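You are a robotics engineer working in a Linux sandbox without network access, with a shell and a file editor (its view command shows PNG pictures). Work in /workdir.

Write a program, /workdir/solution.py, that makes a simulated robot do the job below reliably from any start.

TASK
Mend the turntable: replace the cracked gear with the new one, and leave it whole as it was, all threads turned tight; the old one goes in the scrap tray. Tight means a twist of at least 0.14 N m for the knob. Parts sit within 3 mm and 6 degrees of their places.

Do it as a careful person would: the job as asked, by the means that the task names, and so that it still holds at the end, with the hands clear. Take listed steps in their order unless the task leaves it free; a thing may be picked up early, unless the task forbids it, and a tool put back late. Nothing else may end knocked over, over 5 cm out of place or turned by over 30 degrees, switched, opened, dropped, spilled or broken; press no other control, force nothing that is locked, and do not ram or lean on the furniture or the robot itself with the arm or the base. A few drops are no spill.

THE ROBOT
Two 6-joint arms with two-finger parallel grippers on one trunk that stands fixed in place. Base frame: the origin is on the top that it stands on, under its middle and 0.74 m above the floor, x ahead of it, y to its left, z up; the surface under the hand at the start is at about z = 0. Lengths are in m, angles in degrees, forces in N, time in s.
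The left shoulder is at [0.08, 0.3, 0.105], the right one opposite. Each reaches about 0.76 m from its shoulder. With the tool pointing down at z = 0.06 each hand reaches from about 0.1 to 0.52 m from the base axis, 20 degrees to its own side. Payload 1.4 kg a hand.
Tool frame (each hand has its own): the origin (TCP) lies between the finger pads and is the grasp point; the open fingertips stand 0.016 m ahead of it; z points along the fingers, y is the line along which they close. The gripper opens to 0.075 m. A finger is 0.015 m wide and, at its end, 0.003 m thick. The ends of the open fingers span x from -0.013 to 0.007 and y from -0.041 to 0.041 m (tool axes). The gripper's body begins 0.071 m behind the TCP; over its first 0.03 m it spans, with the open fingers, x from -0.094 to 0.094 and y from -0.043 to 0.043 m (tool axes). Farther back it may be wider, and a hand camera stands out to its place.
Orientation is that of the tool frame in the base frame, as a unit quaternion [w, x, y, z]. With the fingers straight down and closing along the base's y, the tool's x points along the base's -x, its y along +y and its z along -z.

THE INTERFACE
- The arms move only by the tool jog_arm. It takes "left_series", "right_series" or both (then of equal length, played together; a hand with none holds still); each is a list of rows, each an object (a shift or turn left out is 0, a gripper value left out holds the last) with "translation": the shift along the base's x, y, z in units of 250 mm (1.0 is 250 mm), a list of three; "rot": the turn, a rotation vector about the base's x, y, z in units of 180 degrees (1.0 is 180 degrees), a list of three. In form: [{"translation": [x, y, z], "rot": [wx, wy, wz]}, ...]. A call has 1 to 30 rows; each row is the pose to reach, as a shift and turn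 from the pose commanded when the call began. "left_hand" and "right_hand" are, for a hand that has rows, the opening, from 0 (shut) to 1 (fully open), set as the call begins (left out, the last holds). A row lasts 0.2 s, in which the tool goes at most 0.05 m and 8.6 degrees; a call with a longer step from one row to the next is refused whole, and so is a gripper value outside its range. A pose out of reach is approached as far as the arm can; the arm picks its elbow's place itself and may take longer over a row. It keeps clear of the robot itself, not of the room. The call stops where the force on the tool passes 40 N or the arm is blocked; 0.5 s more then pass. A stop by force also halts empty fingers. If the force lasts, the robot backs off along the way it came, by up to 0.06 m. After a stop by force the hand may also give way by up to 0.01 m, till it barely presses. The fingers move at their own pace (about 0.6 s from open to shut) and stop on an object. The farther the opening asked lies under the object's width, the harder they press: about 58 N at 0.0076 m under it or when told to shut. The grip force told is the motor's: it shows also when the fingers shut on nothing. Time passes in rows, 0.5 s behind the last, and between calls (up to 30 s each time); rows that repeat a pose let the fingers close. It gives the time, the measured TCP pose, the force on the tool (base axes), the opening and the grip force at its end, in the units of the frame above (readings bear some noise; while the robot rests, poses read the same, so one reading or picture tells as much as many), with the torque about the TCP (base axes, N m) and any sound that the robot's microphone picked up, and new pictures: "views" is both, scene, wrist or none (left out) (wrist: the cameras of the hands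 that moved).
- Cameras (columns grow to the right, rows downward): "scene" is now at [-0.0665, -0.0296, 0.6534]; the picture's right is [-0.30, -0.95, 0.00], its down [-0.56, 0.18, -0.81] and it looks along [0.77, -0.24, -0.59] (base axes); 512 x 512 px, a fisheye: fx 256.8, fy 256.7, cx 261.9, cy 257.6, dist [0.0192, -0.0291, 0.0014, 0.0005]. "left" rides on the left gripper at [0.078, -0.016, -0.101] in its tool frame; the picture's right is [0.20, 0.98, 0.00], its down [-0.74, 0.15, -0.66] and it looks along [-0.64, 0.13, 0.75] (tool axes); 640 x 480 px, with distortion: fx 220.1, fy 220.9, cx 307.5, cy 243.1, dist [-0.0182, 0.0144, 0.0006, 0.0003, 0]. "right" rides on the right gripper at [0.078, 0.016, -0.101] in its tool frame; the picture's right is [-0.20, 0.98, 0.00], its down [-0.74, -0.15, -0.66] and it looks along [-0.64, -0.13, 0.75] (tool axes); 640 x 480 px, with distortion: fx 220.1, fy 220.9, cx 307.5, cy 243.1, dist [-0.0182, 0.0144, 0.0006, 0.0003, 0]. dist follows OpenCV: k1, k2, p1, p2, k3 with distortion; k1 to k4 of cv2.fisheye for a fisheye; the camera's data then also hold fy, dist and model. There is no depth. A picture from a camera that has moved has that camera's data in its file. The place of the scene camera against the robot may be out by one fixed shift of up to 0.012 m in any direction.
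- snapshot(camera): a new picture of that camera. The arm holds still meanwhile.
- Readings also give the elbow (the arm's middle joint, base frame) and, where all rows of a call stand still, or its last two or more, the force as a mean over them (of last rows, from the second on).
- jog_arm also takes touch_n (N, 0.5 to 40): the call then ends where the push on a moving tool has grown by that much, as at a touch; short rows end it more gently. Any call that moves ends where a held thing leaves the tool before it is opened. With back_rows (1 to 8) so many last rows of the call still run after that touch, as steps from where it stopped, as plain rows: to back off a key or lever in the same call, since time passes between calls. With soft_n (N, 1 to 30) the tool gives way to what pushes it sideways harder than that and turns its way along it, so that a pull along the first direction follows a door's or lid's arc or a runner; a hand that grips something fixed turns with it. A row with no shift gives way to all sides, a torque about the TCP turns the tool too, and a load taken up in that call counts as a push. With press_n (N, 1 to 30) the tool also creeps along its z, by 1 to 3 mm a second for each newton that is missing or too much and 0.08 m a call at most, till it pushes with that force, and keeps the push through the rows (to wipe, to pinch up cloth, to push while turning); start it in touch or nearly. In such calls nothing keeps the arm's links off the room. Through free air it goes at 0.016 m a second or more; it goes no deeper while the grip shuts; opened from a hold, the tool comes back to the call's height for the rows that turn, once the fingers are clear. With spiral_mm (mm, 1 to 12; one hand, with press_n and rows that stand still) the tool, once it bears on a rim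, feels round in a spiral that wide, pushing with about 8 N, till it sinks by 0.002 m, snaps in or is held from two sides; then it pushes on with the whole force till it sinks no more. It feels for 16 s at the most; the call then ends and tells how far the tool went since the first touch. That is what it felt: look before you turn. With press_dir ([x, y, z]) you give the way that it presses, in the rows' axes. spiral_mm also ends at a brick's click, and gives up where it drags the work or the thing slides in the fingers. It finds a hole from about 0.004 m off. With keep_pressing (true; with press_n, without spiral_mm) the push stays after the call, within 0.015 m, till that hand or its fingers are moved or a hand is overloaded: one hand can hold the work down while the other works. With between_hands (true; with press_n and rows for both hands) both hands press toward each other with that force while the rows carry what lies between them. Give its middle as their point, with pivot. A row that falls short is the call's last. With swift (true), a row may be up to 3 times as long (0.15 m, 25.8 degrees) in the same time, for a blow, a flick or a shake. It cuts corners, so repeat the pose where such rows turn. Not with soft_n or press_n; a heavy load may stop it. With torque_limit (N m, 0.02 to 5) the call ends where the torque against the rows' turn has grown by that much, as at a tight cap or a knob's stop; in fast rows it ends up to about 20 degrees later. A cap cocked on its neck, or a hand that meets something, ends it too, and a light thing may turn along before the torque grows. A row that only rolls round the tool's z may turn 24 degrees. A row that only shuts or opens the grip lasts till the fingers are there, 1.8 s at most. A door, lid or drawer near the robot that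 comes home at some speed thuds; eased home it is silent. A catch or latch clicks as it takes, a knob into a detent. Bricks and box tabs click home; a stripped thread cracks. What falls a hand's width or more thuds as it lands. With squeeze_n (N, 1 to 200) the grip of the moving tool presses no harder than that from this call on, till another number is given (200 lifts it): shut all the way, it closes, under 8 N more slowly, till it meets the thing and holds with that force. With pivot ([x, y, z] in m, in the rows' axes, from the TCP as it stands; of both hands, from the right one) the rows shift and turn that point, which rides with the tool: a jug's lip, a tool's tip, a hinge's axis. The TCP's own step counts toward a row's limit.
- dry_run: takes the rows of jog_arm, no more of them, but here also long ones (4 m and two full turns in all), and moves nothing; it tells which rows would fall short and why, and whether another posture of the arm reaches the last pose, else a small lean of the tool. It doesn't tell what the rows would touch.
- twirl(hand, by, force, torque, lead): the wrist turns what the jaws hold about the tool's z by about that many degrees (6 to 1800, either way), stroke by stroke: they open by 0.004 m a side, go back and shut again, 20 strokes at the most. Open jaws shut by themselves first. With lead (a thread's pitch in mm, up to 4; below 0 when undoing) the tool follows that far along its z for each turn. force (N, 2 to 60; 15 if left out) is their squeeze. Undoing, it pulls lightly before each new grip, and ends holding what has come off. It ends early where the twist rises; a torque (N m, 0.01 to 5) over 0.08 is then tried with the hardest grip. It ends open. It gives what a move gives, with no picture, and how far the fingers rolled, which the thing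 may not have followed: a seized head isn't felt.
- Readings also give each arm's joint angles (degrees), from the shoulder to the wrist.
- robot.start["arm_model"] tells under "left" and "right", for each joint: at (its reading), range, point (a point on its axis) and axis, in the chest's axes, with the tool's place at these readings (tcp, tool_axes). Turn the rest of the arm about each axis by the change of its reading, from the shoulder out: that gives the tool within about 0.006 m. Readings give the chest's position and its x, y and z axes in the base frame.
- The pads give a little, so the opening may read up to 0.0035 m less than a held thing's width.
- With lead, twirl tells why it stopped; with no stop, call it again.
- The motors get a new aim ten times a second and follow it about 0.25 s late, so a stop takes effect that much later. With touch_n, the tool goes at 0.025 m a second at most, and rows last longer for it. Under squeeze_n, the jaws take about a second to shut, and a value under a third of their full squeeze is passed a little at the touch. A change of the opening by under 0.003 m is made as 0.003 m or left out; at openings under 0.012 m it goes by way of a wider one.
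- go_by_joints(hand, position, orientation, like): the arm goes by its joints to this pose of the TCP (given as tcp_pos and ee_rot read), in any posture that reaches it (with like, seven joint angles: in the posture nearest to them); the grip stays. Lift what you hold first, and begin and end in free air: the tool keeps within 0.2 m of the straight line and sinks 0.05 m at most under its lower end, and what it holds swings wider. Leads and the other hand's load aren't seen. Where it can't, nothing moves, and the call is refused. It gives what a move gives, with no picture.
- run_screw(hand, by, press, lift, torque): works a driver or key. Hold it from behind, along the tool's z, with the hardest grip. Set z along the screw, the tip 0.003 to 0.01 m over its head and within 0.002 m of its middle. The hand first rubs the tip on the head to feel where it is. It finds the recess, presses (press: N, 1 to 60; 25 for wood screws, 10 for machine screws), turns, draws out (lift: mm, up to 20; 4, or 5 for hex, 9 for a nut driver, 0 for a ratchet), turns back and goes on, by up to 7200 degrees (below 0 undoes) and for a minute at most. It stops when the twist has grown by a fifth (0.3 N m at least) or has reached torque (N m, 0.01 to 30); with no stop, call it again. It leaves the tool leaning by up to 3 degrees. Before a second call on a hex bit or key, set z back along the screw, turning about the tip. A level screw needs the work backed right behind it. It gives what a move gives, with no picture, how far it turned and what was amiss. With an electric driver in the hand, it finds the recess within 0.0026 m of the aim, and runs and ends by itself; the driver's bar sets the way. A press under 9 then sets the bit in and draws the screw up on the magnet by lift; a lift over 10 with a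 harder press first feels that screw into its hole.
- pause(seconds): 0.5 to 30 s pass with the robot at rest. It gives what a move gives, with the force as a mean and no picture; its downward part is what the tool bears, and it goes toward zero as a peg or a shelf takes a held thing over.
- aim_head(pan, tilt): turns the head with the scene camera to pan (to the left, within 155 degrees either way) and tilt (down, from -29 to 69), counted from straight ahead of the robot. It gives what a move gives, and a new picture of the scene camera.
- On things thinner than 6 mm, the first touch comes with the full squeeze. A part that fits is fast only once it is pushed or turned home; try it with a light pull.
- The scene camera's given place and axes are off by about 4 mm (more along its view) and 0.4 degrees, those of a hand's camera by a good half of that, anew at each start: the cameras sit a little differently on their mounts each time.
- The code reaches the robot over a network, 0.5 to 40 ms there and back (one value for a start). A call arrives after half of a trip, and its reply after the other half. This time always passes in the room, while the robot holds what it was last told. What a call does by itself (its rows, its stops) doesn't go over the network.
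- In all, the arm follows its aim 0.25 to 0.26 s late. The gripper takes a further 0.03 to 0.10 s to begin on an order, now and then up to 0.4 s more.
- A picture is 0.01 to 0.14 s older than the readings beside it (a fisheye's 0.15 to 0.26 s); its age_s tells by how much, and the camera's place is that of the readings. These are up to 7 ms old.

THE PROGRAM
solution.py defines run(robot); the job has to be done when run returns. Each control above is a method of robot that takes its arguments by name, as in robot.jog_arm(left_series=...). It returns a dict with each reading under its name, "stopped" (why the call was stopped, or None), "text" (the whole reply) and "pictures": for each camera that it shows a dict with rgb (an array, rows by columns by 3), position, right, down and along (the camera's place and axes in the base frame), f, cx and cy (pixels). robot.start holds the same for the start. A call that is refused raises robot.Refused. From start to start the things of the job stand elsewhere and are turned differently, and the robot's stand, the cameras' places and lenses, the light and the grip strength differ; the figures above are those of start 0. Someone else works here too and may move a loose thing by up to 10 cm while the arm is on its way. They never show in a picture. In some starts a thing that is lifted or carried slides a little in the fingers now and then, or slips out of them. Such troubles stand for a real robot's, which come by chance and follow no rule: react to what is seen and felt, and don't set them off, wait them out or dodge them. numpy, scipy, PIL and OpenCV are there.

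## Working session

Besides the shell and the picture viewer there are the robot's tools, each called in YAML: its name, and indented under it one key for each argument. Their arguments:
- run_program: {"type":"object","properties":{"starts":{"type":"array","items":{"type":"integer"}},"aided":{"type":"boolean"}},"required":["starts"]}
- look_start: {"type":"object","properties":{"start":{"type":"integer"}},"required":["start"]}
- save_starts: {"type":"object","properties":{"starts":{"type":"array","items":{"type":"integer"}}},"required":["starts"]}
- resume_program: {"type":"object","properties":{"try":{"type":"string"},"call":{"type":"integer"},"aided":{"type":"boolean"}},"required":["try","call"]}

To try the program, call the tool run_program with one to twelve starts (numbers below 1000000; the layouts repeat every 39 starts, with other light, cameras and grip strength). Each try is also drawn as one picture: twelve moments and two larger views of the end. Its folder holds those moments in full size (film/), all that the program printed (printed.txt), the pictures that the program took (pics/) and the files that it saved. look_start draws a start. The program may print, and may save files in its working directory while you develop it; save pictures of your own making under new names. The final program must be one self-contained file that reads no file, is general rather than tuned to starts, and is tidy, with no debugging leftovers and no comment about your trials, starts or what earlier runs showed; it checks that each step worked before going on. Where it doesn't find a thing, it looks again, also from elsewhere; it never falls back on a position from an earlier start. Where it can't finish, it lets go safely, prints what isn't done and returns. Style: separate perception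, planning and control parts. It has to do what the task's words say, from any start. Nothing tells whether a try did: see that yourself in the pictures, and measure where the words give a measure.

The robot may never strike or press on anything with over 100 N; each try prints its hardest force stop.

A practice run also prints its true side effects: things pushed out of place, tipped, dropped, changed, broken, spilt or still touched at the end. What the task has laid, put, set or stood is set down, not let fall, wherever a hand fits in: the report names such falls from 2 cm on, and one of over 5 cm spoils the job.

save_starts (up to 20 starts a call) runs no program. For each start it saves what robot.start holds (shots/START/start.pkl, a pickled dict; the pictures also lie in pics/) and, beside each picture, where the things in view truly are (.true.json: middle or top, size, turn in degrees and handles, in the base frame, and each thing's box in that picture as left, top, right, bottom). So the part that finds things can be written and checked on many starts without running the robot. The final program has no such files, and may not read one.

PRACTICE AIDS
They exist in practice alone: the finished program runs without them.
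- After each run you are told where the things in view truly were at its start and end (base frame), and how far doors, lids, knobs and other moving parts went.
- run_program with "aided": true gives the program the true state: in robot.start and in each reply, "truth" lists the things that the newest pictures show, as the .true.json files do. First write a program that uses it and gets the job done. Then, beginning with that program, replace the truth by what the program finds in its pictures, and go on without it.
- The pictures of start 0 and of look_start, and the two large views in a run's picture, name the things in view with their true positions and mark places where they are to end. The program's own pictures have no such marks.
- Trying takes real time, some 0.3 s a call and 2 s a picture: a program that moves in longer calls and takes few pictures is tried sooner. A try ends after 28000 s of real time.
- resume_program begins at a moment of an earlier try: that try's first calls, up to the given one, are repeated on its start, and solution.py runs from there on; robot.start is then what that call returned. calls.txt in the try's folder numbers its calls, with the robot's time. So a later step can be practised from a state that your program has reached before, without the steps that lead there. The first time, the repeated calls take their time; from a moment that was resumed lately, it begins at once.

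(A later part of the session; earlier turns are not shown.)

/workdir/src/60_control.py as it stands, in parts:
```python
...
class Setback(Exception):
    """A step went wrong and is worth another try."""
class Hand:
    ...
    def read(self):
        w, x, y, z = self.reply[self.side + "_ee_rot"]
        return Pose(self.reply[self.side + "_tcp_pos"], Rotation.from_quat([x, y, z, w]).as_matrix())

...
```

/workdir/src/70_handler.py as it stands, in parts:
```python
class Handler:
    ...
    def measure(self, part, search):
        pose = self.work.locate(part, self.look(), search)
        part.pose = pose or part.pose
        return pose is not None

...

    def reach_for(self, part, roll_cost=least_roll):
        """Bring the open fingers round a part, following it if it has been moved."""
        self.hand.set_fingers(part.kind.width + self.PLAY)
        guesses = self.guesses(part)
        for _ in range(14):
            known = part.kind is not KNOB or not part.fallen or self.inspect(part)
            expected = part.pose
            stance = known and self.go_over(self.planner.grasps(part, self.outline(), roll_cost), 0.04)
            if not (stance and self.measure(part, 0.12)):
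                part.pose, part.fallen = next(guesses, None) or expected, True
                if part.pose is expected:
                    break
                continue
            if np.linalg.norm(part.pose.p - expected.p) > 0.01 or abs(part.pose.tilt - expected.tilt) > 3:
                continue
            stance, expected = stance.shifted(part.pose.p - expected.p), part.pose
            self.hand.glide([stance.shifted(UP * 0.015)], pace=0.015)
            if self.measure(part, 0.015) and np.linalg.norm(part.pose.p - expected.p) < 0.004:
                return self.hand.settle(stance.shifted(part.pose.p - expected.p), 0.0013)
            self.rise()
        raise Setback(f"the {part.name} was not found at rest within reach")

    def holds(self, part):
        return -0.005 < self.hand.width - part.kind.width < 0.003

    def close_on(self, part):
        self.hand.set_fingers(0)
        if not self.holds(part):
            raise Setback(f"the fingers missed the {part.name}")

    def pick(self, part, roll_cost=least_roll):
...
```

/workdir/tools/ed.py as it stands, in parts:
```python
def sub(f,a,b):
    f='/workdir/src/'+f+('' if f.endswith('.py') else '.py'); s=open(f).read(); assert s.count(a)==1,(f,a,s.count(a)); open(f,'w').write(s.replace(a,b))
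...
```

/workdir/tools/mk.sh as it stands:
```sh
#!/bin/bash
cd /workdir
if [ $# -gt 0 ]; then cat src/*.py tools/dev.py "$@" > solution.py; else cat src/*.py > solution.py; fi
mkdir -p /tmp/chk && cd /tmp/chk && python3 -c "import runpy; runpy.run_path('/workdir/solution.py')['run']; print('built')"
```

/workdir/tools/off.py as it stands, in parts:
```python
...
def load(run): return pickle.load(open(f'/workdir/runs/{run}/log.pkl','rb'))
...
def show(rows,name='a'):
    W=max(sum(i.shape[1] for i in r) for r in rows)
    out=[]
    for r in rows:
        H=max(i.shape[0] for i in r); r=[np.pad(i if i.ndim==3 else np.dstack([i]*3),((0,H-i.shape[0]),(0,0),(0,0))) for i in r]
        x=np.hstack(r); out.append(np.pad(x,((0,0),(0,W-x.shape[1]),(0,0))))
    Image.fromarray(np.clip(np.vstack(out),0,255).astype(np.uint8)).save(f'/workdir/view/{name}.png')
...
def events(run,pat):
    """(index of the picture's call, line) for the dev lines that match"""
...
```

```bash
cd /workdir && cat src/80_task.py
```

```text
# -------------------------------------------------------------------- task

def find_turntable(robot):
    """Rough pose of the platter on the turntable, looking round for it if need be."""
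    for pan in (None, 0, -45, 45, -90, 90):
        reply = robot.start if pan is None else robot.aim_head(pan=pan, tilt=55)
        view = View(reply["pictures"]["scene"])
        score, platter = spot_platter(view, Pose([0.3, 0, PLATTER.seat]), 0.6)
        if score > 0.45 and spot_discs(view, Pose(at_height(platter.p, KNOB.seat)), 0.02, KNOB, "red", 0.4):
            return platter
    return None


class Repair(Handler):
    """The steps of the job. Each can be begun again from whatever state a setback has left."""
    STROKE = 90    # the hand rolls this far to either side as it works the knob
    TIGHT = 0.4    # N m: the 0.14 that is asked, the friction in the reading and a margin

    def __init__(self, robot, platter):
        super().__init__(robot, "left" if platter.p[1] > 0 else "right")
        self.work.platter.pose = platter
        self.seats = {}
        self.strokes = self.thread = 0    # the strokes from the knob to its seat, and those of the whole thread

    @property
    def spindle(self):
        return self.work.housing.p

    @property
    def facing(self):
        return self.planner.azimuth(self.work.platter.pose.p if self.work.housing is None else self.spindle)

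    def seated(self, part):
        pose, seat = part.pose, self.seats[part.kind]
        askew = part.kind is PLATTER and abs(wrap(pose.yaw - seat.yaw)) > 4
        return gap(pose.p, seat.p) < 0.005 and abs(pose.p[2] - seat.p[2]) < 0.005 and pose.tilt < 4 and not askew

    def calibrate(self):
        """Learn the errors of the arm's readings from views of the platter's markers; returns all the views taken."""
        hand, platter, facing = self.hand, self.work.platter, self.facing
        reach = min(0.28, gap(platter.pose.p, self.work.foot))
        azimuth = self.planner.azimuth(hand.tool.p)
        sightings, views = [], [(hand.joints, hand.look())]
        hand.glide([fingers_down(at_height(self.work.foot + direction(azimuth) * reach, 0.155), azimuth)])
        views.append((hand.joints, hand.look()))
        for out, z, roll, lean in ((0, 0.15, 0, 0), (0, 0.15, 70, 0), (0.02, 0.2, 0, 15), (0, 0.15, -70, 0),
                                   (0, 0.138, 0, 0)):
            point = at_height(platter.pose.p + direction(facing) * out, z)
            hand.follow([fingers_down(point, facing + roll, lean)])
            hand.nudge(np.zeros(3))
            view = hand.look()
            views.append((hand.joints, view))
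            seen = platter.find(view, [platter.pose], 0.06)
            if seen:
                sightings.append((hand.joints, view.told, view.pose.inverse() @ seen))
                platter.pose = hand.model.calibrate(sightings, level(at_height(seen.p, PLATTER.seat), seen.yaw))
        if len(sightings) < 4:
            raise Setback("the platter's markers could not be made out")
        for joints, view in views:
            view.pose = hand.model.camera(joints, view.told)
            self.work.learn(view)
        return [view for _, view in views]

    def spot_new_gear(self, views):
        """Its pose by its teeth where a hand's view shows them, or else by its size and colour."""
        gear = self.work.new_gear
        poses = (spot if view.fisheye else gear.find(view, [spot], 0.02)
                 for view in views for spot in self.work.spots(gear, view))
        return next(filter(None, poses), None)

    def survey(self):
        work = self.work
        aim = (work.platter.pose.p + work.foot + [0.2, 0, 0]) / 2
        self.robot.aim_head(pan=heading(aim), tilt=60)
        first = self.overlook()
        score, rough = spot_platter(first, work.platter.pose, 0.04)
        views = self.calibrate()
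        platter = work.platter.pose
        if score > 0.4:
            first.pose = first.pose.shifted(platter.p - rough.p)
            self.scene_shift = first.pose.p - first.told.p
        work.housing = level(at_height(platter.p, 0), housing_yaw(views, platter.p))
        work.knob.pose = level(at_height(platter.p, KNOB.seat))
        self.seats = {PLATTER: platter, KNOB: work.knob.pose}
        for views in chain([views], ([self.look()] for _ in self.lookouts())):
            scene = self.overlook()
            work.tray = work.tray or find_tray(scene, work.foot, 0.55) or find_tray(first, work.foot, 0.55)
            work.new_gear.pose = work.new_gear.pose or self.spot_new_gear(views + [scene, first])
            if work.tray and work.new_gear.pose:
                return
        raise Setback("the scrap tray or the new gear is nowhere to be seen")

    def roll_to(self, roll, knob, rest=grip_pose(KNOB), turning=20, **options):
        """Roll the hand about the knob, whose underside is to be at this point; rest is the tool's pose on it."""
        start = wrap(tool_yaw(self.hand.tool) - self.facing)
        path = [level(knob, self.facing + angle - tool_yaw(rest)) @ rest
                for angle in np.linspace(start, roll, int(abs(roll - start) / 15) + 2)[1:]]
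        return self.hand.follow(path, turning=turning, swift=turning > 8, **options)

    def swing_back(self, roll):
        """Let go of the knob, roll back and grip it anew."""
        knob = self.work.knob
        self.hand.set_fingers(KNOB.width + self.PLAY)
        if not self.roll_to(roll, knob.pose.p):
            raise Setback("the hand was stopped as it swung back")
        self.hand.aim = self.hand.aim.towards(self.hand.read, 0.3)
        self.close_on(knob)

    def on_thread(self, strokes):
        """Note that the knob lies so many strokes from its seat; returns where its underside then is."""
        self.strokes = strokes
        self.work.knob.pose = self.seats[KNOB].shifted(UP * max(strokes, 0) * THREAD_PITCH / 2)
        return self.work.knob.pose.p

    def comes_up(self):
        """Pull lightly on what the fingers hold till it rises or pulls back; if it is fast, go back down."""
        hand = self.hand
        rest, z = hand.aim, hand.tool.p[2]
        for pull in (0.005, 0.003, 0.003, 0.003):
            hand.nudge(UP * pull, pace=0.006)
            if hand.tool.p[2] - z > 0.0035:
                return True
            if hand.lift < -8 and hand.tool.p[2] - z < 0.3 * (hand.aim.p - rest.p)[2]:
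                break
        hand.jog([rest, rest])
        return False

    def knob_is_fast(self):
        """Feel whether the knob in the fingers is on its thread; if it isn't, it becomes the load."""
        knob = self.work.knob
        if gap(knob.pose.p, self.spindle) < 0.008:
            free = self.comes_up()
            self.check_hold(knob)
            if not free:
                return True
            knob.pose = self.hand.tool @ grip_pose(KNOB).inverse()
        self.take(knob)
        return False

    def grip_knob(self, start):
        """Grip the knob wherever it is, on the spindle at the start of a stroke; tells whether it is fast."""
        knob = self.work.knob
        if self.load:
            return False
        on_spindle = gap(knob.pose.p, self.spindle) < 0.008
        self.reach_for(knob, (lambda yaw, roll: abs(roll - start) / 5) if on_spindle else least_roll)
        self.close_on(knob)
        return self.knob_is_fast()

    def unscrew(self):
        fast = self.grip_knob(-self.STROKE)
        while fast:
            if self.strokes > 40:
                raise Setback("the knob doesn't come off")
            self.roll_to(self.STROKE, self.on_thread(self.strokes + 1))
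            self.thread = self.strokes
            self.check_hold(self.work.knob)
            fast = self.knob_is_fast()
            if fast:
                self.swing_back(-self.STROKE)

    def park_knob(self):
        self.unscrew()    # it may have dropped back on to its thread
        self.rise()
        self.park([Solid(Pose(point), (PLATTER.radius,), PLATTER.height)
                   for point in self.planner.parking(self.work.platter)[:1]])

    def park_platter(self):
        self.pick(self.work.platter)
        self.park()

    def grip_old_gear(self):
        """Grip the cracked gear, noting how its teeth lie for the new one to mesh as they do."""
        gear = self.work.old_gear
        gear.pose = level(at_height(self.spindle, GEAR.seat))
        self.reach_for(gear)
        self.seats[GEAR] = level(at_height(self.spindle, GEAR.seat), gear.pose.yaw)
        self.close_on(gear)
        self.take(gear)

    def scrap_gear(self):
        work, gear = self.work, self.work.old_gear
        self.pick(gear)
        self.measure_grip()
        work.tray = find_tray(self.overlook(), work.tray.p, 0.15) or work.tray
        for _ in range(6):
            floor = work.tray.p + UP * TRAY_FLOOR
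            stance = self.go_over(self.planner.set_downs(gear, self.grip, self.outline(), floor, True), 0.03)
            hidden = gear.pose.apply(cylinder(GEAR.radius + 0.002, 0, GEAR.height))
            tray = find_tray(self.look(), floor, 0.12, hidden) or find_tray(self.overlook(), work.foot, 0.55)
            work.tray = tray or work.tray
            if stance and tray and gap(tray.p, floor) < 0.008:
                break
        else:
            raise Setback("the scrap tray was not found at rest within reach")
        self.set_down(stance)
        self.measure(gear, 0.03)
        if Solid(work.tray, TRAY[:2], 0).outside(gear.pose.p) > -0.015 or gear.pose.p[2] > TRAY[2] / 2:
            raise Setback("the cracked gear doesn't lie in the tray")

    def seat_roll(self, part, yaw):
        """The hand's roll at the spindle for a part that it grips with this heading in the part's frame."""
        if part.kind is KNOB:
            return self.STROKE
        return wrap(self.seats[part.kind].yaw + yaw - self.facing, TOOTH_PITCH if part.kind is GEAR else 360)

    def seat_stance(self, part):
        """The tool's pose that has the load on its seat, level and turned as it is to be."""
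        rest = self.grip.inverse()
        yaw = tool_yaw(rest)
        return level(self.seats[part.kind].p, self.facing + self.seat_roll(part, yaw) - yaw) @ rest

    def hover(self, part):
        """Bring a part over the spindle; returns the tool's pose on the seat. An awkward grip is changed first."""
        def roll_cost(yaw, roll):
            return abs(self.seat_roll(part, yaw - part.pose.yaw) / 30 if part.kind is PLATTER else roll / 45)

        for _ in range(5):
            self.pick(part, roll_cost)
            stance = self.seat_stance(part)
            above = stance.shifted(UP * (SPINDLE_TOP + 0.018 - self.seats[part.kind].p[2]))
            upright = Pose(R=stance.R @ FINGERS_DOWN).tilt < 10
            if upright and self.travel(above, [stance]):
                self.measure_grip()
                return self.seat_stance(part)
            self.park()
        raise Setback(f"there is no way to bring the {part.name} to the spindle")

    def ring(self, radius, count):
        return list(direction(self.facing + np.arange(count) * 360 / count) * radius)

    def tries(self, part, stance):
        """Hold the load just over the stud, and then at places ever farther round it."""
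        above = stance.shifted(UP * (SPINDLE_TOP + 0.003 - self.seats[part.kind].p[2]))
        for offset in self.ring(0, 2) + self.ring(0.002, 5) + self.ring(0.004, 9):
            self.hand.settle(above.shifted(offset), 0.0008)
            self.check_load()
            yield offset

    def coax(self):
        """Work the load past an edge that it has caught on."""
        hand = self.hand
        rest, z = hand.aim, hand.tool.p[2]
        for offset in self.ring(0, 1) + self.ring(0.002, 3) + self.ring(0.003, 4):
            hand.tap(rest.shifted(offset), 0.006, TOOTH_PITCH / 2)
            self.check_load()
            if hand.tool.p[2] < z - 0.003:
                break
        hand.nudge(hand.read.p - hand.aim.p)

    def fit(self, part):
        """Slide a part down the spindle to its seat."""
        hand, stance = self.hand, self.hover(part)
        on_stud = stance.p[2] + SPINDLE_TOP - self.seats[part.kind].p[2] - 0.004
        home = stance.p[2] + 0.006
        for _ in self.tries(part, stance):
            hand.lower(stance.p[2] - 0.005, 12)
            if hand.tool.p[2] < on_stud:
                break
        for _ in range(3):
            self.check_load()
            if home < hand.tool.p[2] < on_stud:
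                self.coax()
                hand.lower(stance.p[2] - 0.005, 14)
        if hand.tool.p[2] > home:
            raise Setback(f"the {part.name} didn't go down the spindle")
        self.release()
        if not (self.measure(part, 0.01) and self.seated(part)):
            raise Setback(f"the {part.name} doesn't sit in its place")

    def start_thread(self):
        """Give the knob a first stroke on the stud, and let it go only once it is felt to be fast."""
        hand, knob = self.hand, self.work.knob
        stance = self.hover(knob)
        for offset in self.tries(knob, stance):
            hand.lower(stance.p[2], 8)
            touch = at_height(self.spindle + offset, (hand.tool @ self.grip).p[2])
            self.roll_to(-self.STROKE, touch - UP * 0.0015, self.grip.inverse())
            self.check_load()
            free = self.comes_up()
            self.check_load()
            if not free:
                self.load = None
                self.on_thread(self.thread - 1)
                return
            hand.nudge(UP * 0.004)
            self.roll_to(self.STROKE, touch + UP * 0.01, self.grip.inverse())
        raise Setback("the knob doesn't take its thread")

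    def twist_home(self):
        """Turn on by small steps; tells whether the twist rose to that of a tight knob."""
        for _ in range(10):
            self.hand.nudge(np.zeros(3), -UP * 2)
            if self.hand.twist > self.TIGHT:
                return True
        return False

    def screw_on(self):
        knob = self.work.knob
        if not self.grip_knob(self.STROKE):
            self.start_thread()
        for _ in range(self.thread + 8):
            self.swing_back(self.STROKE)
            near = self.strokes <= 4
            stopped = not self.roll_to(-self.STROKE, self.on_thread(self.strokes - 1), turning=8 if near else 20,
                                       torque_limit=0.2 if near else 0.3)
            self.check_hold(knob)
            if stopped and self.twist_home():
                self.on_thread(0)
                self.hand.set_fingers(KNOB.width + self.PLAY)
                return self.rise(0.04)
        raise Setback("the knob doesn't get tight")

    def check(self):
        """See that the platter is in its place and the knob right down on it."""
        work, view = self.work, self.look()
        platter = work.platter.find(view, [self.seats[PLATTER]], 0.01)
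        if platter is None:
            raise Setback("the platter's markers could not be made out")
        work.platter.pose, seat = platter, level(platter.p + UP * (KNOB.seat - PLATTER.seat))
        knob = work.knob.find(view, [seat], 0.01)
        if not (self.seated(work.platter) and knob and gap(knob.p, seat.p) < 0.0025):
            raise Setback("the platter or the knob doesn't sit in its place")

    def steps(self):
        return [("survey the bench", self.survey),
                ("unscrew the knob", self.unscrew),
                ("put the knob aside", self.park_knob),
                ("put the platter aside", self.park_platter),
                ("grip the cracked gear", self.grip_old_gear),
                ("put the cracked gear in the scrap tray", self.scrap_gear),
                ("fit the new gear", lambda: self.fit(self.work.new_gear)),
                ("fit the platter", lambda: self.fit(self.work.platter)),
                ("screw the knob on tight", self.screw_on),
                ("check the turntable", self.check)]

    def attempt(self, name, step):
        """Try a step several times; tells whether it came off."""
        for _ in range(6):
            try:
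                step()
                return True
            except (Setback, self.robot.Refused) as setback:
                print(f"Trouble at '{name}': {setback}.")
            with suppress(Setback, self.robot.Refused):
                self.recover()
        return False

    def withdraw(self):
        """Put down whatever is still held, and take the hand away from the work."""
        if self.load:
            self.attempt("put down what is held", lambda: self.load and self.park())
        with suppress(Setback, self.robot.Refused):
            self.rise()
            next(self.lookouts(), None)


def run(robot):
    platter = find_turntable(robot)
    if platter is None:
        print("Nothing is done: the turntable is nowhere to be seen.")
        return
    repair = Repair(robot, platter)
    steps = repair.steps()
    while steps and repair.attempt(*steps[0]):
        del steps[0]
    repair.withdraw()
    print("Not done: " + ", ".join(name for name, _ in steps) + "." if steps else "The turntable is mended.")
```

```bash
cd /workdir && cat tools/off.py tools/dev.py tools/x6.py | head -150; ls runs/033_start121/pics | wc -l; ls runs/033_start122/pics | wc -l; ls runs/033_start121/pics | tail -5
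```

```text
import glob,pickle,sys,os,json
_src=''.join(open(f).read() for f in sorted(glob.glob('/workdir/src/*.py')))
exec(compile(_src,'src','exec'))
from PIL import Image
np.set_printoptions(precision=4,suppress=True,linewidth=200)
def fmt(T): return '[%.1f %.1f %.1f | %.1f %.1f %.1f]'%(*(T.p*1e3),*Rotation.from_matrix(T.R@(FINGERS_DOWN if T.R[2,2]<0 else np.eye(3))).as_euler('ZYX',degrees=True))
def load(run): return pickle.load(open(f'/workdir/runs/{run}/log.pkl','rb'))
def shot(s): return pickle.load(open(f'/workdir/shots/{s}/start.pkl','rb'))
def truth(s):
    th={}
    for c in ('scene','left','right'):
        for t in json.load(open(f'/workdir/shots/{s}/pics/000_{c}.true.json'))['things']:
            if 'centre' in t and (t['name']!='leaflet' or 'leaflet' not in th or abs(t['centre'][1]-th['marker platter']['centre'][1])<abs(th['leaflet']['centre'][1]-th['marker platter']['centre'][1])): th[t['name']]=t
    return th
STARTS=[s for s in range(39) if s not in(7,8)]
def show(rows,name='a'):
    W=max(sum(i.shape[1] for i in r) for r in rows)
    out=[]
    for r in rows:
        H=max(i.shape[0] for i in r); r=[np.pad(i if i.ndim==3 else np.dstack([i]*3),((0,H-i.shape[0]),(0,0),(0,0))) for i in r]
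        x=np.hstack(r); out.append(np.pad(x,((0,0),(0,W-x.shape[1]),(0,0))))
    Image.fromarray(np.clip(np.vstack(out),0,255).astype(np.uint8)).save(f'/workdir/view/{name}.png')
def top(v,frame,half,step): return v.sample(v.rgb,plane_grid(frame,half,step))[::-1,::-1].copy()
class Run:
    def __init__(s,name,side=None,cal=5):
        s.L=L=load(name)
        s.side=side or [l[1]['camera'] for l in L if l[0]=='snapshot' and l[1]['camera']!='scene'][0]
        s.snaps=[i for i,l in enumerate(L) if l[0]=='snapshot' and l[1]['camera']==s.side]
        s.m=ArmModel(L[0][2],s.side); t=truth(int(name.split('start')[1])%39)['marker platter']
        s.platter=level(at_height(t['centre'],PLATTER.seat),t['yaw']+90); S=[]
        for i in s.snaps[(2 if int(name[:3])>23 else 0):][:cal]:
            v=s.view(i); p=find_platter(v,[s.platter],0.06)
            if p is None: continue
            S.append((s.q(i),v.told,v.pose.inverse()@p)); s.platter=s.m.calibrate(S,s.platter)
    def rep(s,i):
        while s.side+'_joint angles' not in s.L[i][2]: i-=1
        return s.L[i][2]
    def q(s,i): return np.array(s.rep(i)[s.side+'_joint angles'])[JOINTS]
    def tool(s,i):
        r=s.rep(i); w,x,y,z=r[s.side+'_ee_rot']; return s.m.error(s.q(i))@Pose(r[s.side+'_tcp_pos'],Rotation.from_quat([x,y,z,w]).as_matrix())
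    def view(s,i):
        P=s.L[i][2]['pictures']
        if s.side not in P: return View(P['scene'])
        v=View(P[s.side]); v.pose=s.m.error(s.q(i))@v.told@s.m.mount_error; return v
    def true(s,i,name):
        for t in s.L[i][2].get('truth',[]):
            if t['name']==name and 'centre' in t: return t
import re
def parse(s):
    a=[float(x) for x in re.findall(r'-?[\d.]+',s)]; return Pose(np.array(a[:3])*1e-3,Rotation.from_euler('ZYX',a[3:6],degrees=True).as_matrix())
def events(run,pat):
    """(index of the picture's call, line) for the dev lines that match"""
    L=load(run); n=0; out=[]
    for l in open(f'/workdir/runs/{run}/dev.txt'):
        m=re.match(r'  #(\d+)',l)
        if m: n=int(m.group(1))
        elif re.search(pat,l):
            i=n+1
            while i<len(L) and L[i][0]=='snapshot' and L[i][1]['camera']=='scene': i+=1
            out.append((i,l.strip()))
    return out
def state(run,n):
    class U(pickle.Unpickler):
        def persistent_load(s,n): return None if n=='robot' else globals()[n]
    return U(open(f'/workdir/runs/{run}/state_{n}.pkl','rb')).load()[0]
def states(run): return sorted(int(f.split('_')[-1][:-4]) for f in glob.glob(f'/workdir/runs/{run}/state_*.pkl'))
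def chart(job,marks=(),without=None,k=2):
    w=job.work; h=w.heights(without); im=cv2.applyColorMap(np.uint8(np.clip(h/0.2,0,1)**0.7*255),cv2.COLORMAP_TURBO)[...,::-1].copy()
    for p in list(marks)+[w.foot]:
        i,j=np.round((p[:2]-w.foot[:2]+w.HALF)/w.STEP).astype(int); cv2.circle(im,(int(j),int(i)),2,(255,255,255),-1)
    c=len(im)//2; im=im[c-30:c+135,c-100:c+120][::-1,::-1]
    return cv2.resize(im,None,fx=k,fy=k,interpolation=cv2.INTER_NEAREST)
def scenes(L): return [i for i,l in enumerate(L) if 'scene' in (l[2].get('pictures') or {})]


# ======================= development harness
import warnings; warnings.filterwarnings('ignore',message='Gimbal')
import pickle as _pickle, time as _time
np.set_printoptions(precision=4,suppress=True,linewidth=200)
_LOG=[]; _F=open('dev.txt','w')
def say(*a):
    print(*a,file=_F,flush=True)
def fmt(T): return '[%.1f %.1f %.1f | %.1f %.1f %.1f]'%(*(T.p*1e3),*Rotation.from_matrix(T.R@(FINGERS_DOWN if T.R[2,2]<0 else np.eye(3))).as_euler('ZYX',degrees=True))
_BORING=('time','left_','right_','chest','head pan','left joints allow','right joints allow')
class Tap:
    def __init__(s,robot):
        s._r=robot; s.start=robot.start; s.Refused=robot.Refused; s.n=0; s.side='right'
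        s.resumed=None
        if robot.start.get('time',1)>0:
            t,n=open('/workdir/resume.txt').read().split(); s.resumed=(t,int(n)); s.n=int(n)
        _LOG.append(('start',{},s.start)); s.truth=s.start.get('truth')
    def __getattr__(s,name):
        f=getattr(s._r,name)
        def g(**kw):
            r=f(**kw)
            s.n+=1; _LOG.append((name,kw,r)); s.truth=r.get('truth',s.truth)
            for sd in('left','right'):
                if sd+'_series' in kw or kw.get('hand')==sd: s.side=sd
            sd=s.side
            if sd+'_tcp_pos' in r:
                w,x,y,z=r[sd+'_ee_rot']
                extra=[l.replace('the force on the tool changed by as much as was asked','TOUCH').replace("the commanded pose now lies on the row's line, as far along as the tool got",'aim on line').replace(' (%s hand)'%sd,'') for l in r['text'].split('\n') if not l.startswith(_BORING) and not l.startswith('truth')]
                say('  #%d %s%.1fs'%(s.n,'' if name=='jog_arm' else name+' ',r['time']),' '.join('%s=%s'%(k.replace(sd+'_',''),len(v) if 'series' in k else (round(v,3) if isinstance(v,float) else v)) for k,v in kw.items()),fmt(Pose(r[sd+'_tcp_pos'],Rotation.from_quat([x,y,z,w]).as_matrix())),'F',r[sd+'_contact_force'],'Mz',r[sd+'_moment'][2],'w %.1f'%(r[sd+'_width']*1e3),r[sd+'_gripper_force'],*extra)
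            elif name!='snapshot': say('  #%d %s'%(s.n,name),r['text'][:300])
            return r
        return g
    def thing(s,name):
        for t in s.truth or []:
            if t['name']==name and 'centre' in t: return t
def _save():
    _pickle.dump(_LOG,open('log.pkl','wb'))
_NAMED={'KNOB':KNOB,'PLATTER':PLATTER,'GEAR':GEAR}
def checkpoint(job,robot,index):
    class P(_pickle.Pickler):
        def persistent_id(s,o):
            if o is robot: return 'robot'
            if isinstance(o,type) and o.__module__==__name__ and globals().get(o.__name__) is o: return o.__name__
            for n,k in _NAMED.items():
                if o is k: return n
    with open('state_%d.pkl'%robot.n,'wb') as f: P(f).dump((job,index))
    say('>> CHECKPOINT',robot.n,index)
def restore(robot,t,n):
    class U(_pickle.Unpickler):
        def persistent_load(s,n): return robot if n=='robot' else globals()[n]
    job,i=U(open('/workdir/runs/%s/state_%d.pkl'%(t,n),'rb')).load(); job.work.mast_foot=job.work.robot_parts[0]
    return job,i
def begin(robot):
    """the job and the index of its next step, fresh or from a checkpoint"""
    if robot.resumed: return restore(robot,*robot.resumed)
    return Repair(robot,find_turntable(robot)),0
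_attempt=Repair.attempt
def _logged(self,name,step):
    robot=self.robot; w=self.work; names=[n for n,_ in self.steps()]
    def one():
        say('>> STEP',name,robot.n,'%.0fs'%self.hand.reply['time'])
        if name in names and names.index(name)>0: checkpoint(self,robot,names.index(name))
        try: step()
        except (Setback,robot.Refused) as e: say('>> SETBACK',robot.n,e); raise
    ok=_attempt(self,name,one)
    say('>',*['%s %s'%(p.name[:5],p.pose and fmt(p.pose)) for p in (w.knob,w.platter,w.old_gear,w.new_gear)],'tray',w.tray and fmt(w.tray),'housing',w.housing and fmt(w.housing))
    return ok
Repair.attempt=_logged
_mg=Handler.measure_grip
def _mg2(self):
    r=_mg(self); t=self.robot.thing(self.load.name.replace('platter','marker platter')); say('> grip',self.load.name,r is not None,fmt(self.grip),'at',fmt(self.load.pose),t and (t['centre'],t['yaw'],t['tilt'])); return r
Handler.measure_grip=_mg2
_me=Handler.measure
def _me2(self,part,search):
    r=_me(self,part,search); t=self.robot.thing(part.name.replace('platter','marker platter')); say('> measure',part.name,r,fmt(part.pose),t and (t['centre'],t['yaw'],t['tilt'])); return r
Handler.measure=_me2
256
320
475_right.png
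478_scene.json
478_scene.png
479_right.json
479_right.png
```

```bash
cd /workdir && cat tools/x6.py; cat > /tmp/a.py <<'E'
exec(open('/workdir/tools/off.py').read())
rows=[]
for run in ('033_start121','033_start122'):
    ev=events(run,r'^> measure knob False')
    i=ev[-1][0]; L=load(run)
    print(run,ev[-1],L[i][0],L[i][1])
    rows.append(L[i][2]['pictures']['right']['rgb'])
show([rows])
E
python3 /tmp/a.py
```

```text
_attempt=Repair.attempt
def _logged(self,name,step):
    robot=self.robot; w=self.work; names=[n for n,_ in self.steps()]
    def one():
        say('>> STEP',name,robot.n,'%.0fs'%self.hand.reply['time'])
        if name in names and names.index(name)>0: checkpoint(self,robot,names.index(name))
        try: step()
        except (Setback,robot.Refused) as e: say('>> SETBACK',robot.n,e); raise
    ok=_attempt(self,name,one)
    say('>',*['%s %s'%(p.name[:5],p.pose and fmt(p.pose)) for p in (w.knob,w.platter,w.old_gear,w.new_gear)],'tray',w.tray and fmt(w.tray),'housing',w.housing and fmt(w.housing))
    return ok
Repair.attempt=_logged
_mg=Handler.measure_grip
def _mg2(self):
    r=_mg(self); t=self.robot.thing(self.load.name.replace('platter','marker platter')); say('> grip',self.load.name,r is not None,fmt(self.grip),'at',fmt(self.load.pose),t and (t['centre'],t['yaw'],t['tilt'])); return r
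Handler.measure_grip=_mg2
_me=Handler.measure
def _me2(self,part,search):
    r=_me(self,part,search); t=self.robot.thing(part.name.replace('platter','marker platter')); say('> measure',part.name,r,fmt(part.pose),t and (t['centre'],t['yaw'],t['tilt'])); return r
Handler.measure=_me2
_run=run
def run(robot):
    robot=Tap(robot)
    try:
        if not robot.resumed: return _run(robot)
        job,first=restore(robot,*robot.resumed); steps=job.steps()[first:]
        while steps and job.attempt(*steps[0]): del steps[0]
        job.withdraw(); print('left',[n for n,_ in steps])
    finally: _save()
033_start121 (424, '> measure knob False [101.3 -119.5 6.4 | 6.0 53.0 -0.0] ([0.118, -0.117, 0.013], -140.0, 53)') snapshot {'camera': 'right'}
033_start122 (556, '> measure knob False [329.1 -85.7 92.2 | 0.0 0.0 0.0] ([0.321, -0.088, 0.082], 175.0, 180)') snapshot {'camera': 'right'}
```

View /workdir/view/a.png

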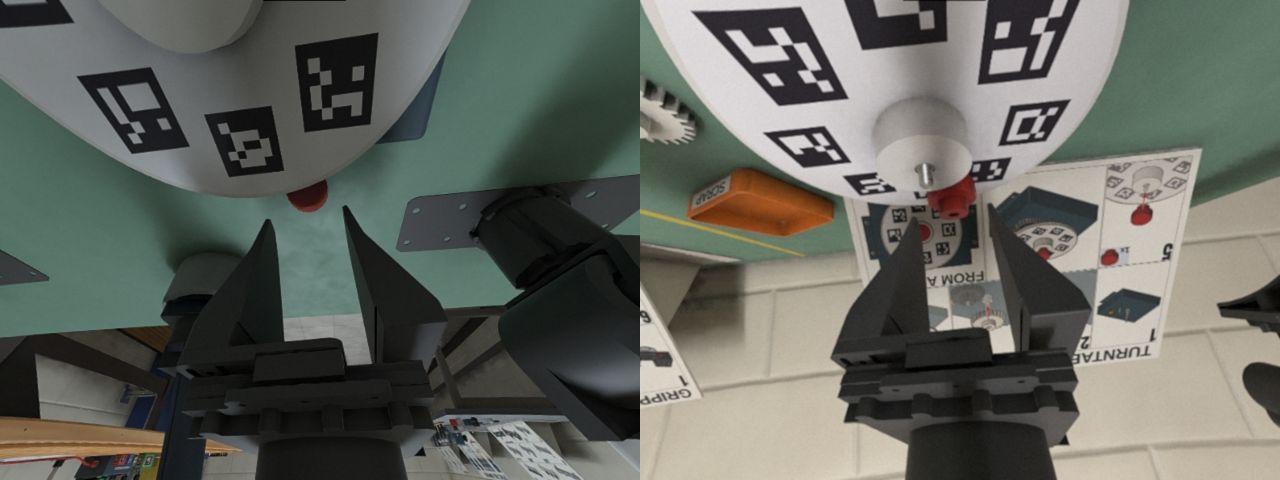

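```bash
cd /workdir && cat tools/ed.py && python3 - <<'E'
exec(open('tools/ed.py').read())
sub('70_handler','''    def reach_for(self, part, roll_cost=least_roll):''','''    def confirm(self, part, search):
        """Measure a part before it is gripped; a toppled knob, which the leaning hand may not see, was inspected."""
        return part.toppled or self.measure(part, search)

    def reach_for(self, part, roll_cost=least_roll):''')
sub('70_handler','if not (stance and self.measure(part, 0.12)):','if not (stance and self.confirm(part, 0.12)):')
sub('70_handler','if self.measure(part, 0.015) and np.linalg','if self.confirm(part, 0.015) and np.linalg')
sub('70_handler','''        if not self.holds(part):
            raise Setback(f"the fingers missed''','''        if not self.holds(part):
            part.fallen = True
            raise Setback(f"the fingers missed''')
E
grep -n "toppled" src/*.py; grep -hE '^> (INSP|measure knob)' runs/033_start12{0,3,8}/dev.txt | cut -c1-160 | head -30
```

```text
def sub(f,a,b):
    f='/workdir/src/'+f+('' if f.endswith('.py') else '.py'); s=open(f).read(); assert s.count(a)==1,(f,a,s.count(a)); open(f,'w').write(s.replace(a,b))
def between(f,a,b,new):
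    f='/workdir/src/'+f+('' if f.endswith('.py') else '.py'); s=open(f).read(); assert s.count(a)==1,(f,a,s.count(a)); i=s.index(a); j=s.index(b,i) if b else len(s); open(f,'w').write(s[:i]+new+s[j:])
def add(f,new):
    open('/workdir/src/'+f,'a').write(new)
src/34_find.py:187:    def toppled(self):
src/55_plan.py:70:        if part.toppled:
src/55_plan.py:82:        """Stances across the head of a toppled knob, the hand leaning over as far as it can the way the knob has."""
src/55_plan.py:90:        """Stances that set a toppled knob down as near upright as the hand can lean, lying across the arm's reach."""
src/70_handler.py:115:        """Measure a part before it is gripped; a toppled knob, which the leaning hand may not see, was inspected."""
src/70_handler.py:116:        return part.toppled or self.measure(part, search)
> measure knob True [273.2 -100.8 88.0 | 0.0 0.0 0.0] ([0.277, -0.1, 0.098], -90.0, 0)
> measure knob True [273.9 -101.2 88.0 | 0.0 0.0 0.0] ([0.277, -0.1, 0.098], -90.0, 0)
> INSPECT True tilt 180 way 0 [ 0.3009 -0.054   0.081 ] ([0.303, -0.053, 0.081], -110.0, 180)
> measure knob True [301.5 -50.9 91.9 | 0.0 0.0 0.0] ([0.303, -0.053, 0.081], -110.0, 180)
> measure knob True [300.5 -50.1 92.1 | 0.0 0.0 0.0] ([0.303, -0.053, 0.081], -110.0, 180)
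> measure knob True [191.0 53.4 0.0 | 0.0 0.0 0.0] ([0.189, 0.057, 0.015], 34.0, 94)
> INSPECT True tilt 90 way -36 [0.1866 0.0585 0.0145] ([0.189, 0.057, 0.015], 34.0, 94)
> measure knob True [175.9 66.1 14.5 | -36.0 90.0 0.0] ([0.189, 0.057, 0.015], 34.0, 94)
> measure knob True [174.1 66.7 14.6 | -36.0 90.0 0.0] ([0.189, 0.057, 0.015], 34.0, 94)
> measure knob True [137.9 -100.2 0.0 | 0.0 0.0 0.0] ([0.143, -0.095, 0.013], 68.0, 57)
> INSPECT True tilt 53 way -96 [ 0.1395 -0.0945  0.0127] ([0.143, -0.095, 0.013], 68.0, 57)
> measure knob True [140.7 -85.9 6.4 | -96.0 53.0 0.0] ([0.143, -0.095, 0.013], 68.0, 57)
> measure knob True [139.7 -86.0 6.3 | -96.0 53.0 0.0] ([0.143, -0.095, 0.013], 68.0, 57)
> measure knob True [140.5 -99.0 0.0 | 0.0 0.0 0.0] ([0.144, -0.097, 0.011], 73.0, 0)
> INSPECT True tilt 0 way 0 [ 0.1403 -0.0961  0.0105] ([0.144, -0.097, 0.011], 73.0, 0)
> measure knob True [140.7 -96.6 0.0 | 0.0 0.0 0.0] ([0.144, -0.097, 0.011], 73.0, 0)
> measure knob True [140.8 -96.7 0.0 | 0.0 0.0 0.0] ([0.144, -0.097, 0.011], 73.0, 0)
> measure knob True [265.6 -159.1 88.0 | 0.0 0.0 0.0] ([0.267, -0.158, 0.098], -45.0, 0)
> measure knob True [265.8 -158.5 88.0 | 0.0 0.0 0.0] ([0.267, -0.158, 0.098], -45.0, 0)
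> INSPECT True tilt 180 way 0 [ 0.2771 -0.0227  0.0095] ([0.277, -0.023, 0.011], 15.0, 180)
> measure knob True [279.6 -27.8 20.6 | 0.0 0.0 0.0] ([0.277, -0.023, 0.011], 15.0, 180)
> measure knob True [278.7 -26.5 20.0 | 0.0 0.0 0.0] ([0.277, -0.023, 0.011], 15.0, 180)
> measure knob True [178.0 -34.5 0.0 | 0.0 0.0 0.0] ([0.179, -0.035, 0.011], -168.0, 180)
> INSPECT True tilt 180 way 0 [ 0.1782 -0.0325  0.0095] ([0.179, -0.035, 0.011], -168.0, 180)
> measure knob True [183.7 -29.3 20.8 | 0.0 0.0 0.0] ([0.179, -0.035, 0.011], -168.0, 180)
> measure knob True [185.6 -30.0 21.3 | 0.0 0.0 0.0] ([0.179, -0.035, 0.011], -168.0, 180)
> measure knob True [382.3 -298.2 0.0 | 0.0 0.0 0.0] ([0.387, -0.303, 0.015], 6.0, 94)
> INSPECT True tilt 90 way 96 [ 0.385  -0.3048  0.0145] ([0.387, -0.303, 0.015], 6.0, 94)
> measure knob True [386.9 -315.9 14.5 | 96.0 90.0 0.0] ([0.387, -0.303, 0.015], 6.0, 94)
> measure knob True [387.0 -315.5 14.5 | 96.0 90.0 0.0] ([0.387, -0.303, 0.015], 6.0, 94)
```

```bash
cd /workdir && python3 - <<'E'
exec(open('tools/ed.py').read())
sub('70_handler','''        """Measure a part before it is gripped; a toppled knob, which the leaning hand may not see, was inspected."""
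        return part.toppled or self.measure(part, search)''','''        """Measure a part before it is gripped. For a toppled knob that is hidden from here, its inspection will do."""
        return self.measure(part, search) or part.toppled''')
E
python3 tools/lint.py; tools/mk.sh; cp solution.py bak/final_a.py; cp -r src bak/src4; wc solution.py
```

```text
undefined set() set()
unused [] []
long [] lines 1578
built
 1578  8653 75179 solution.py
```

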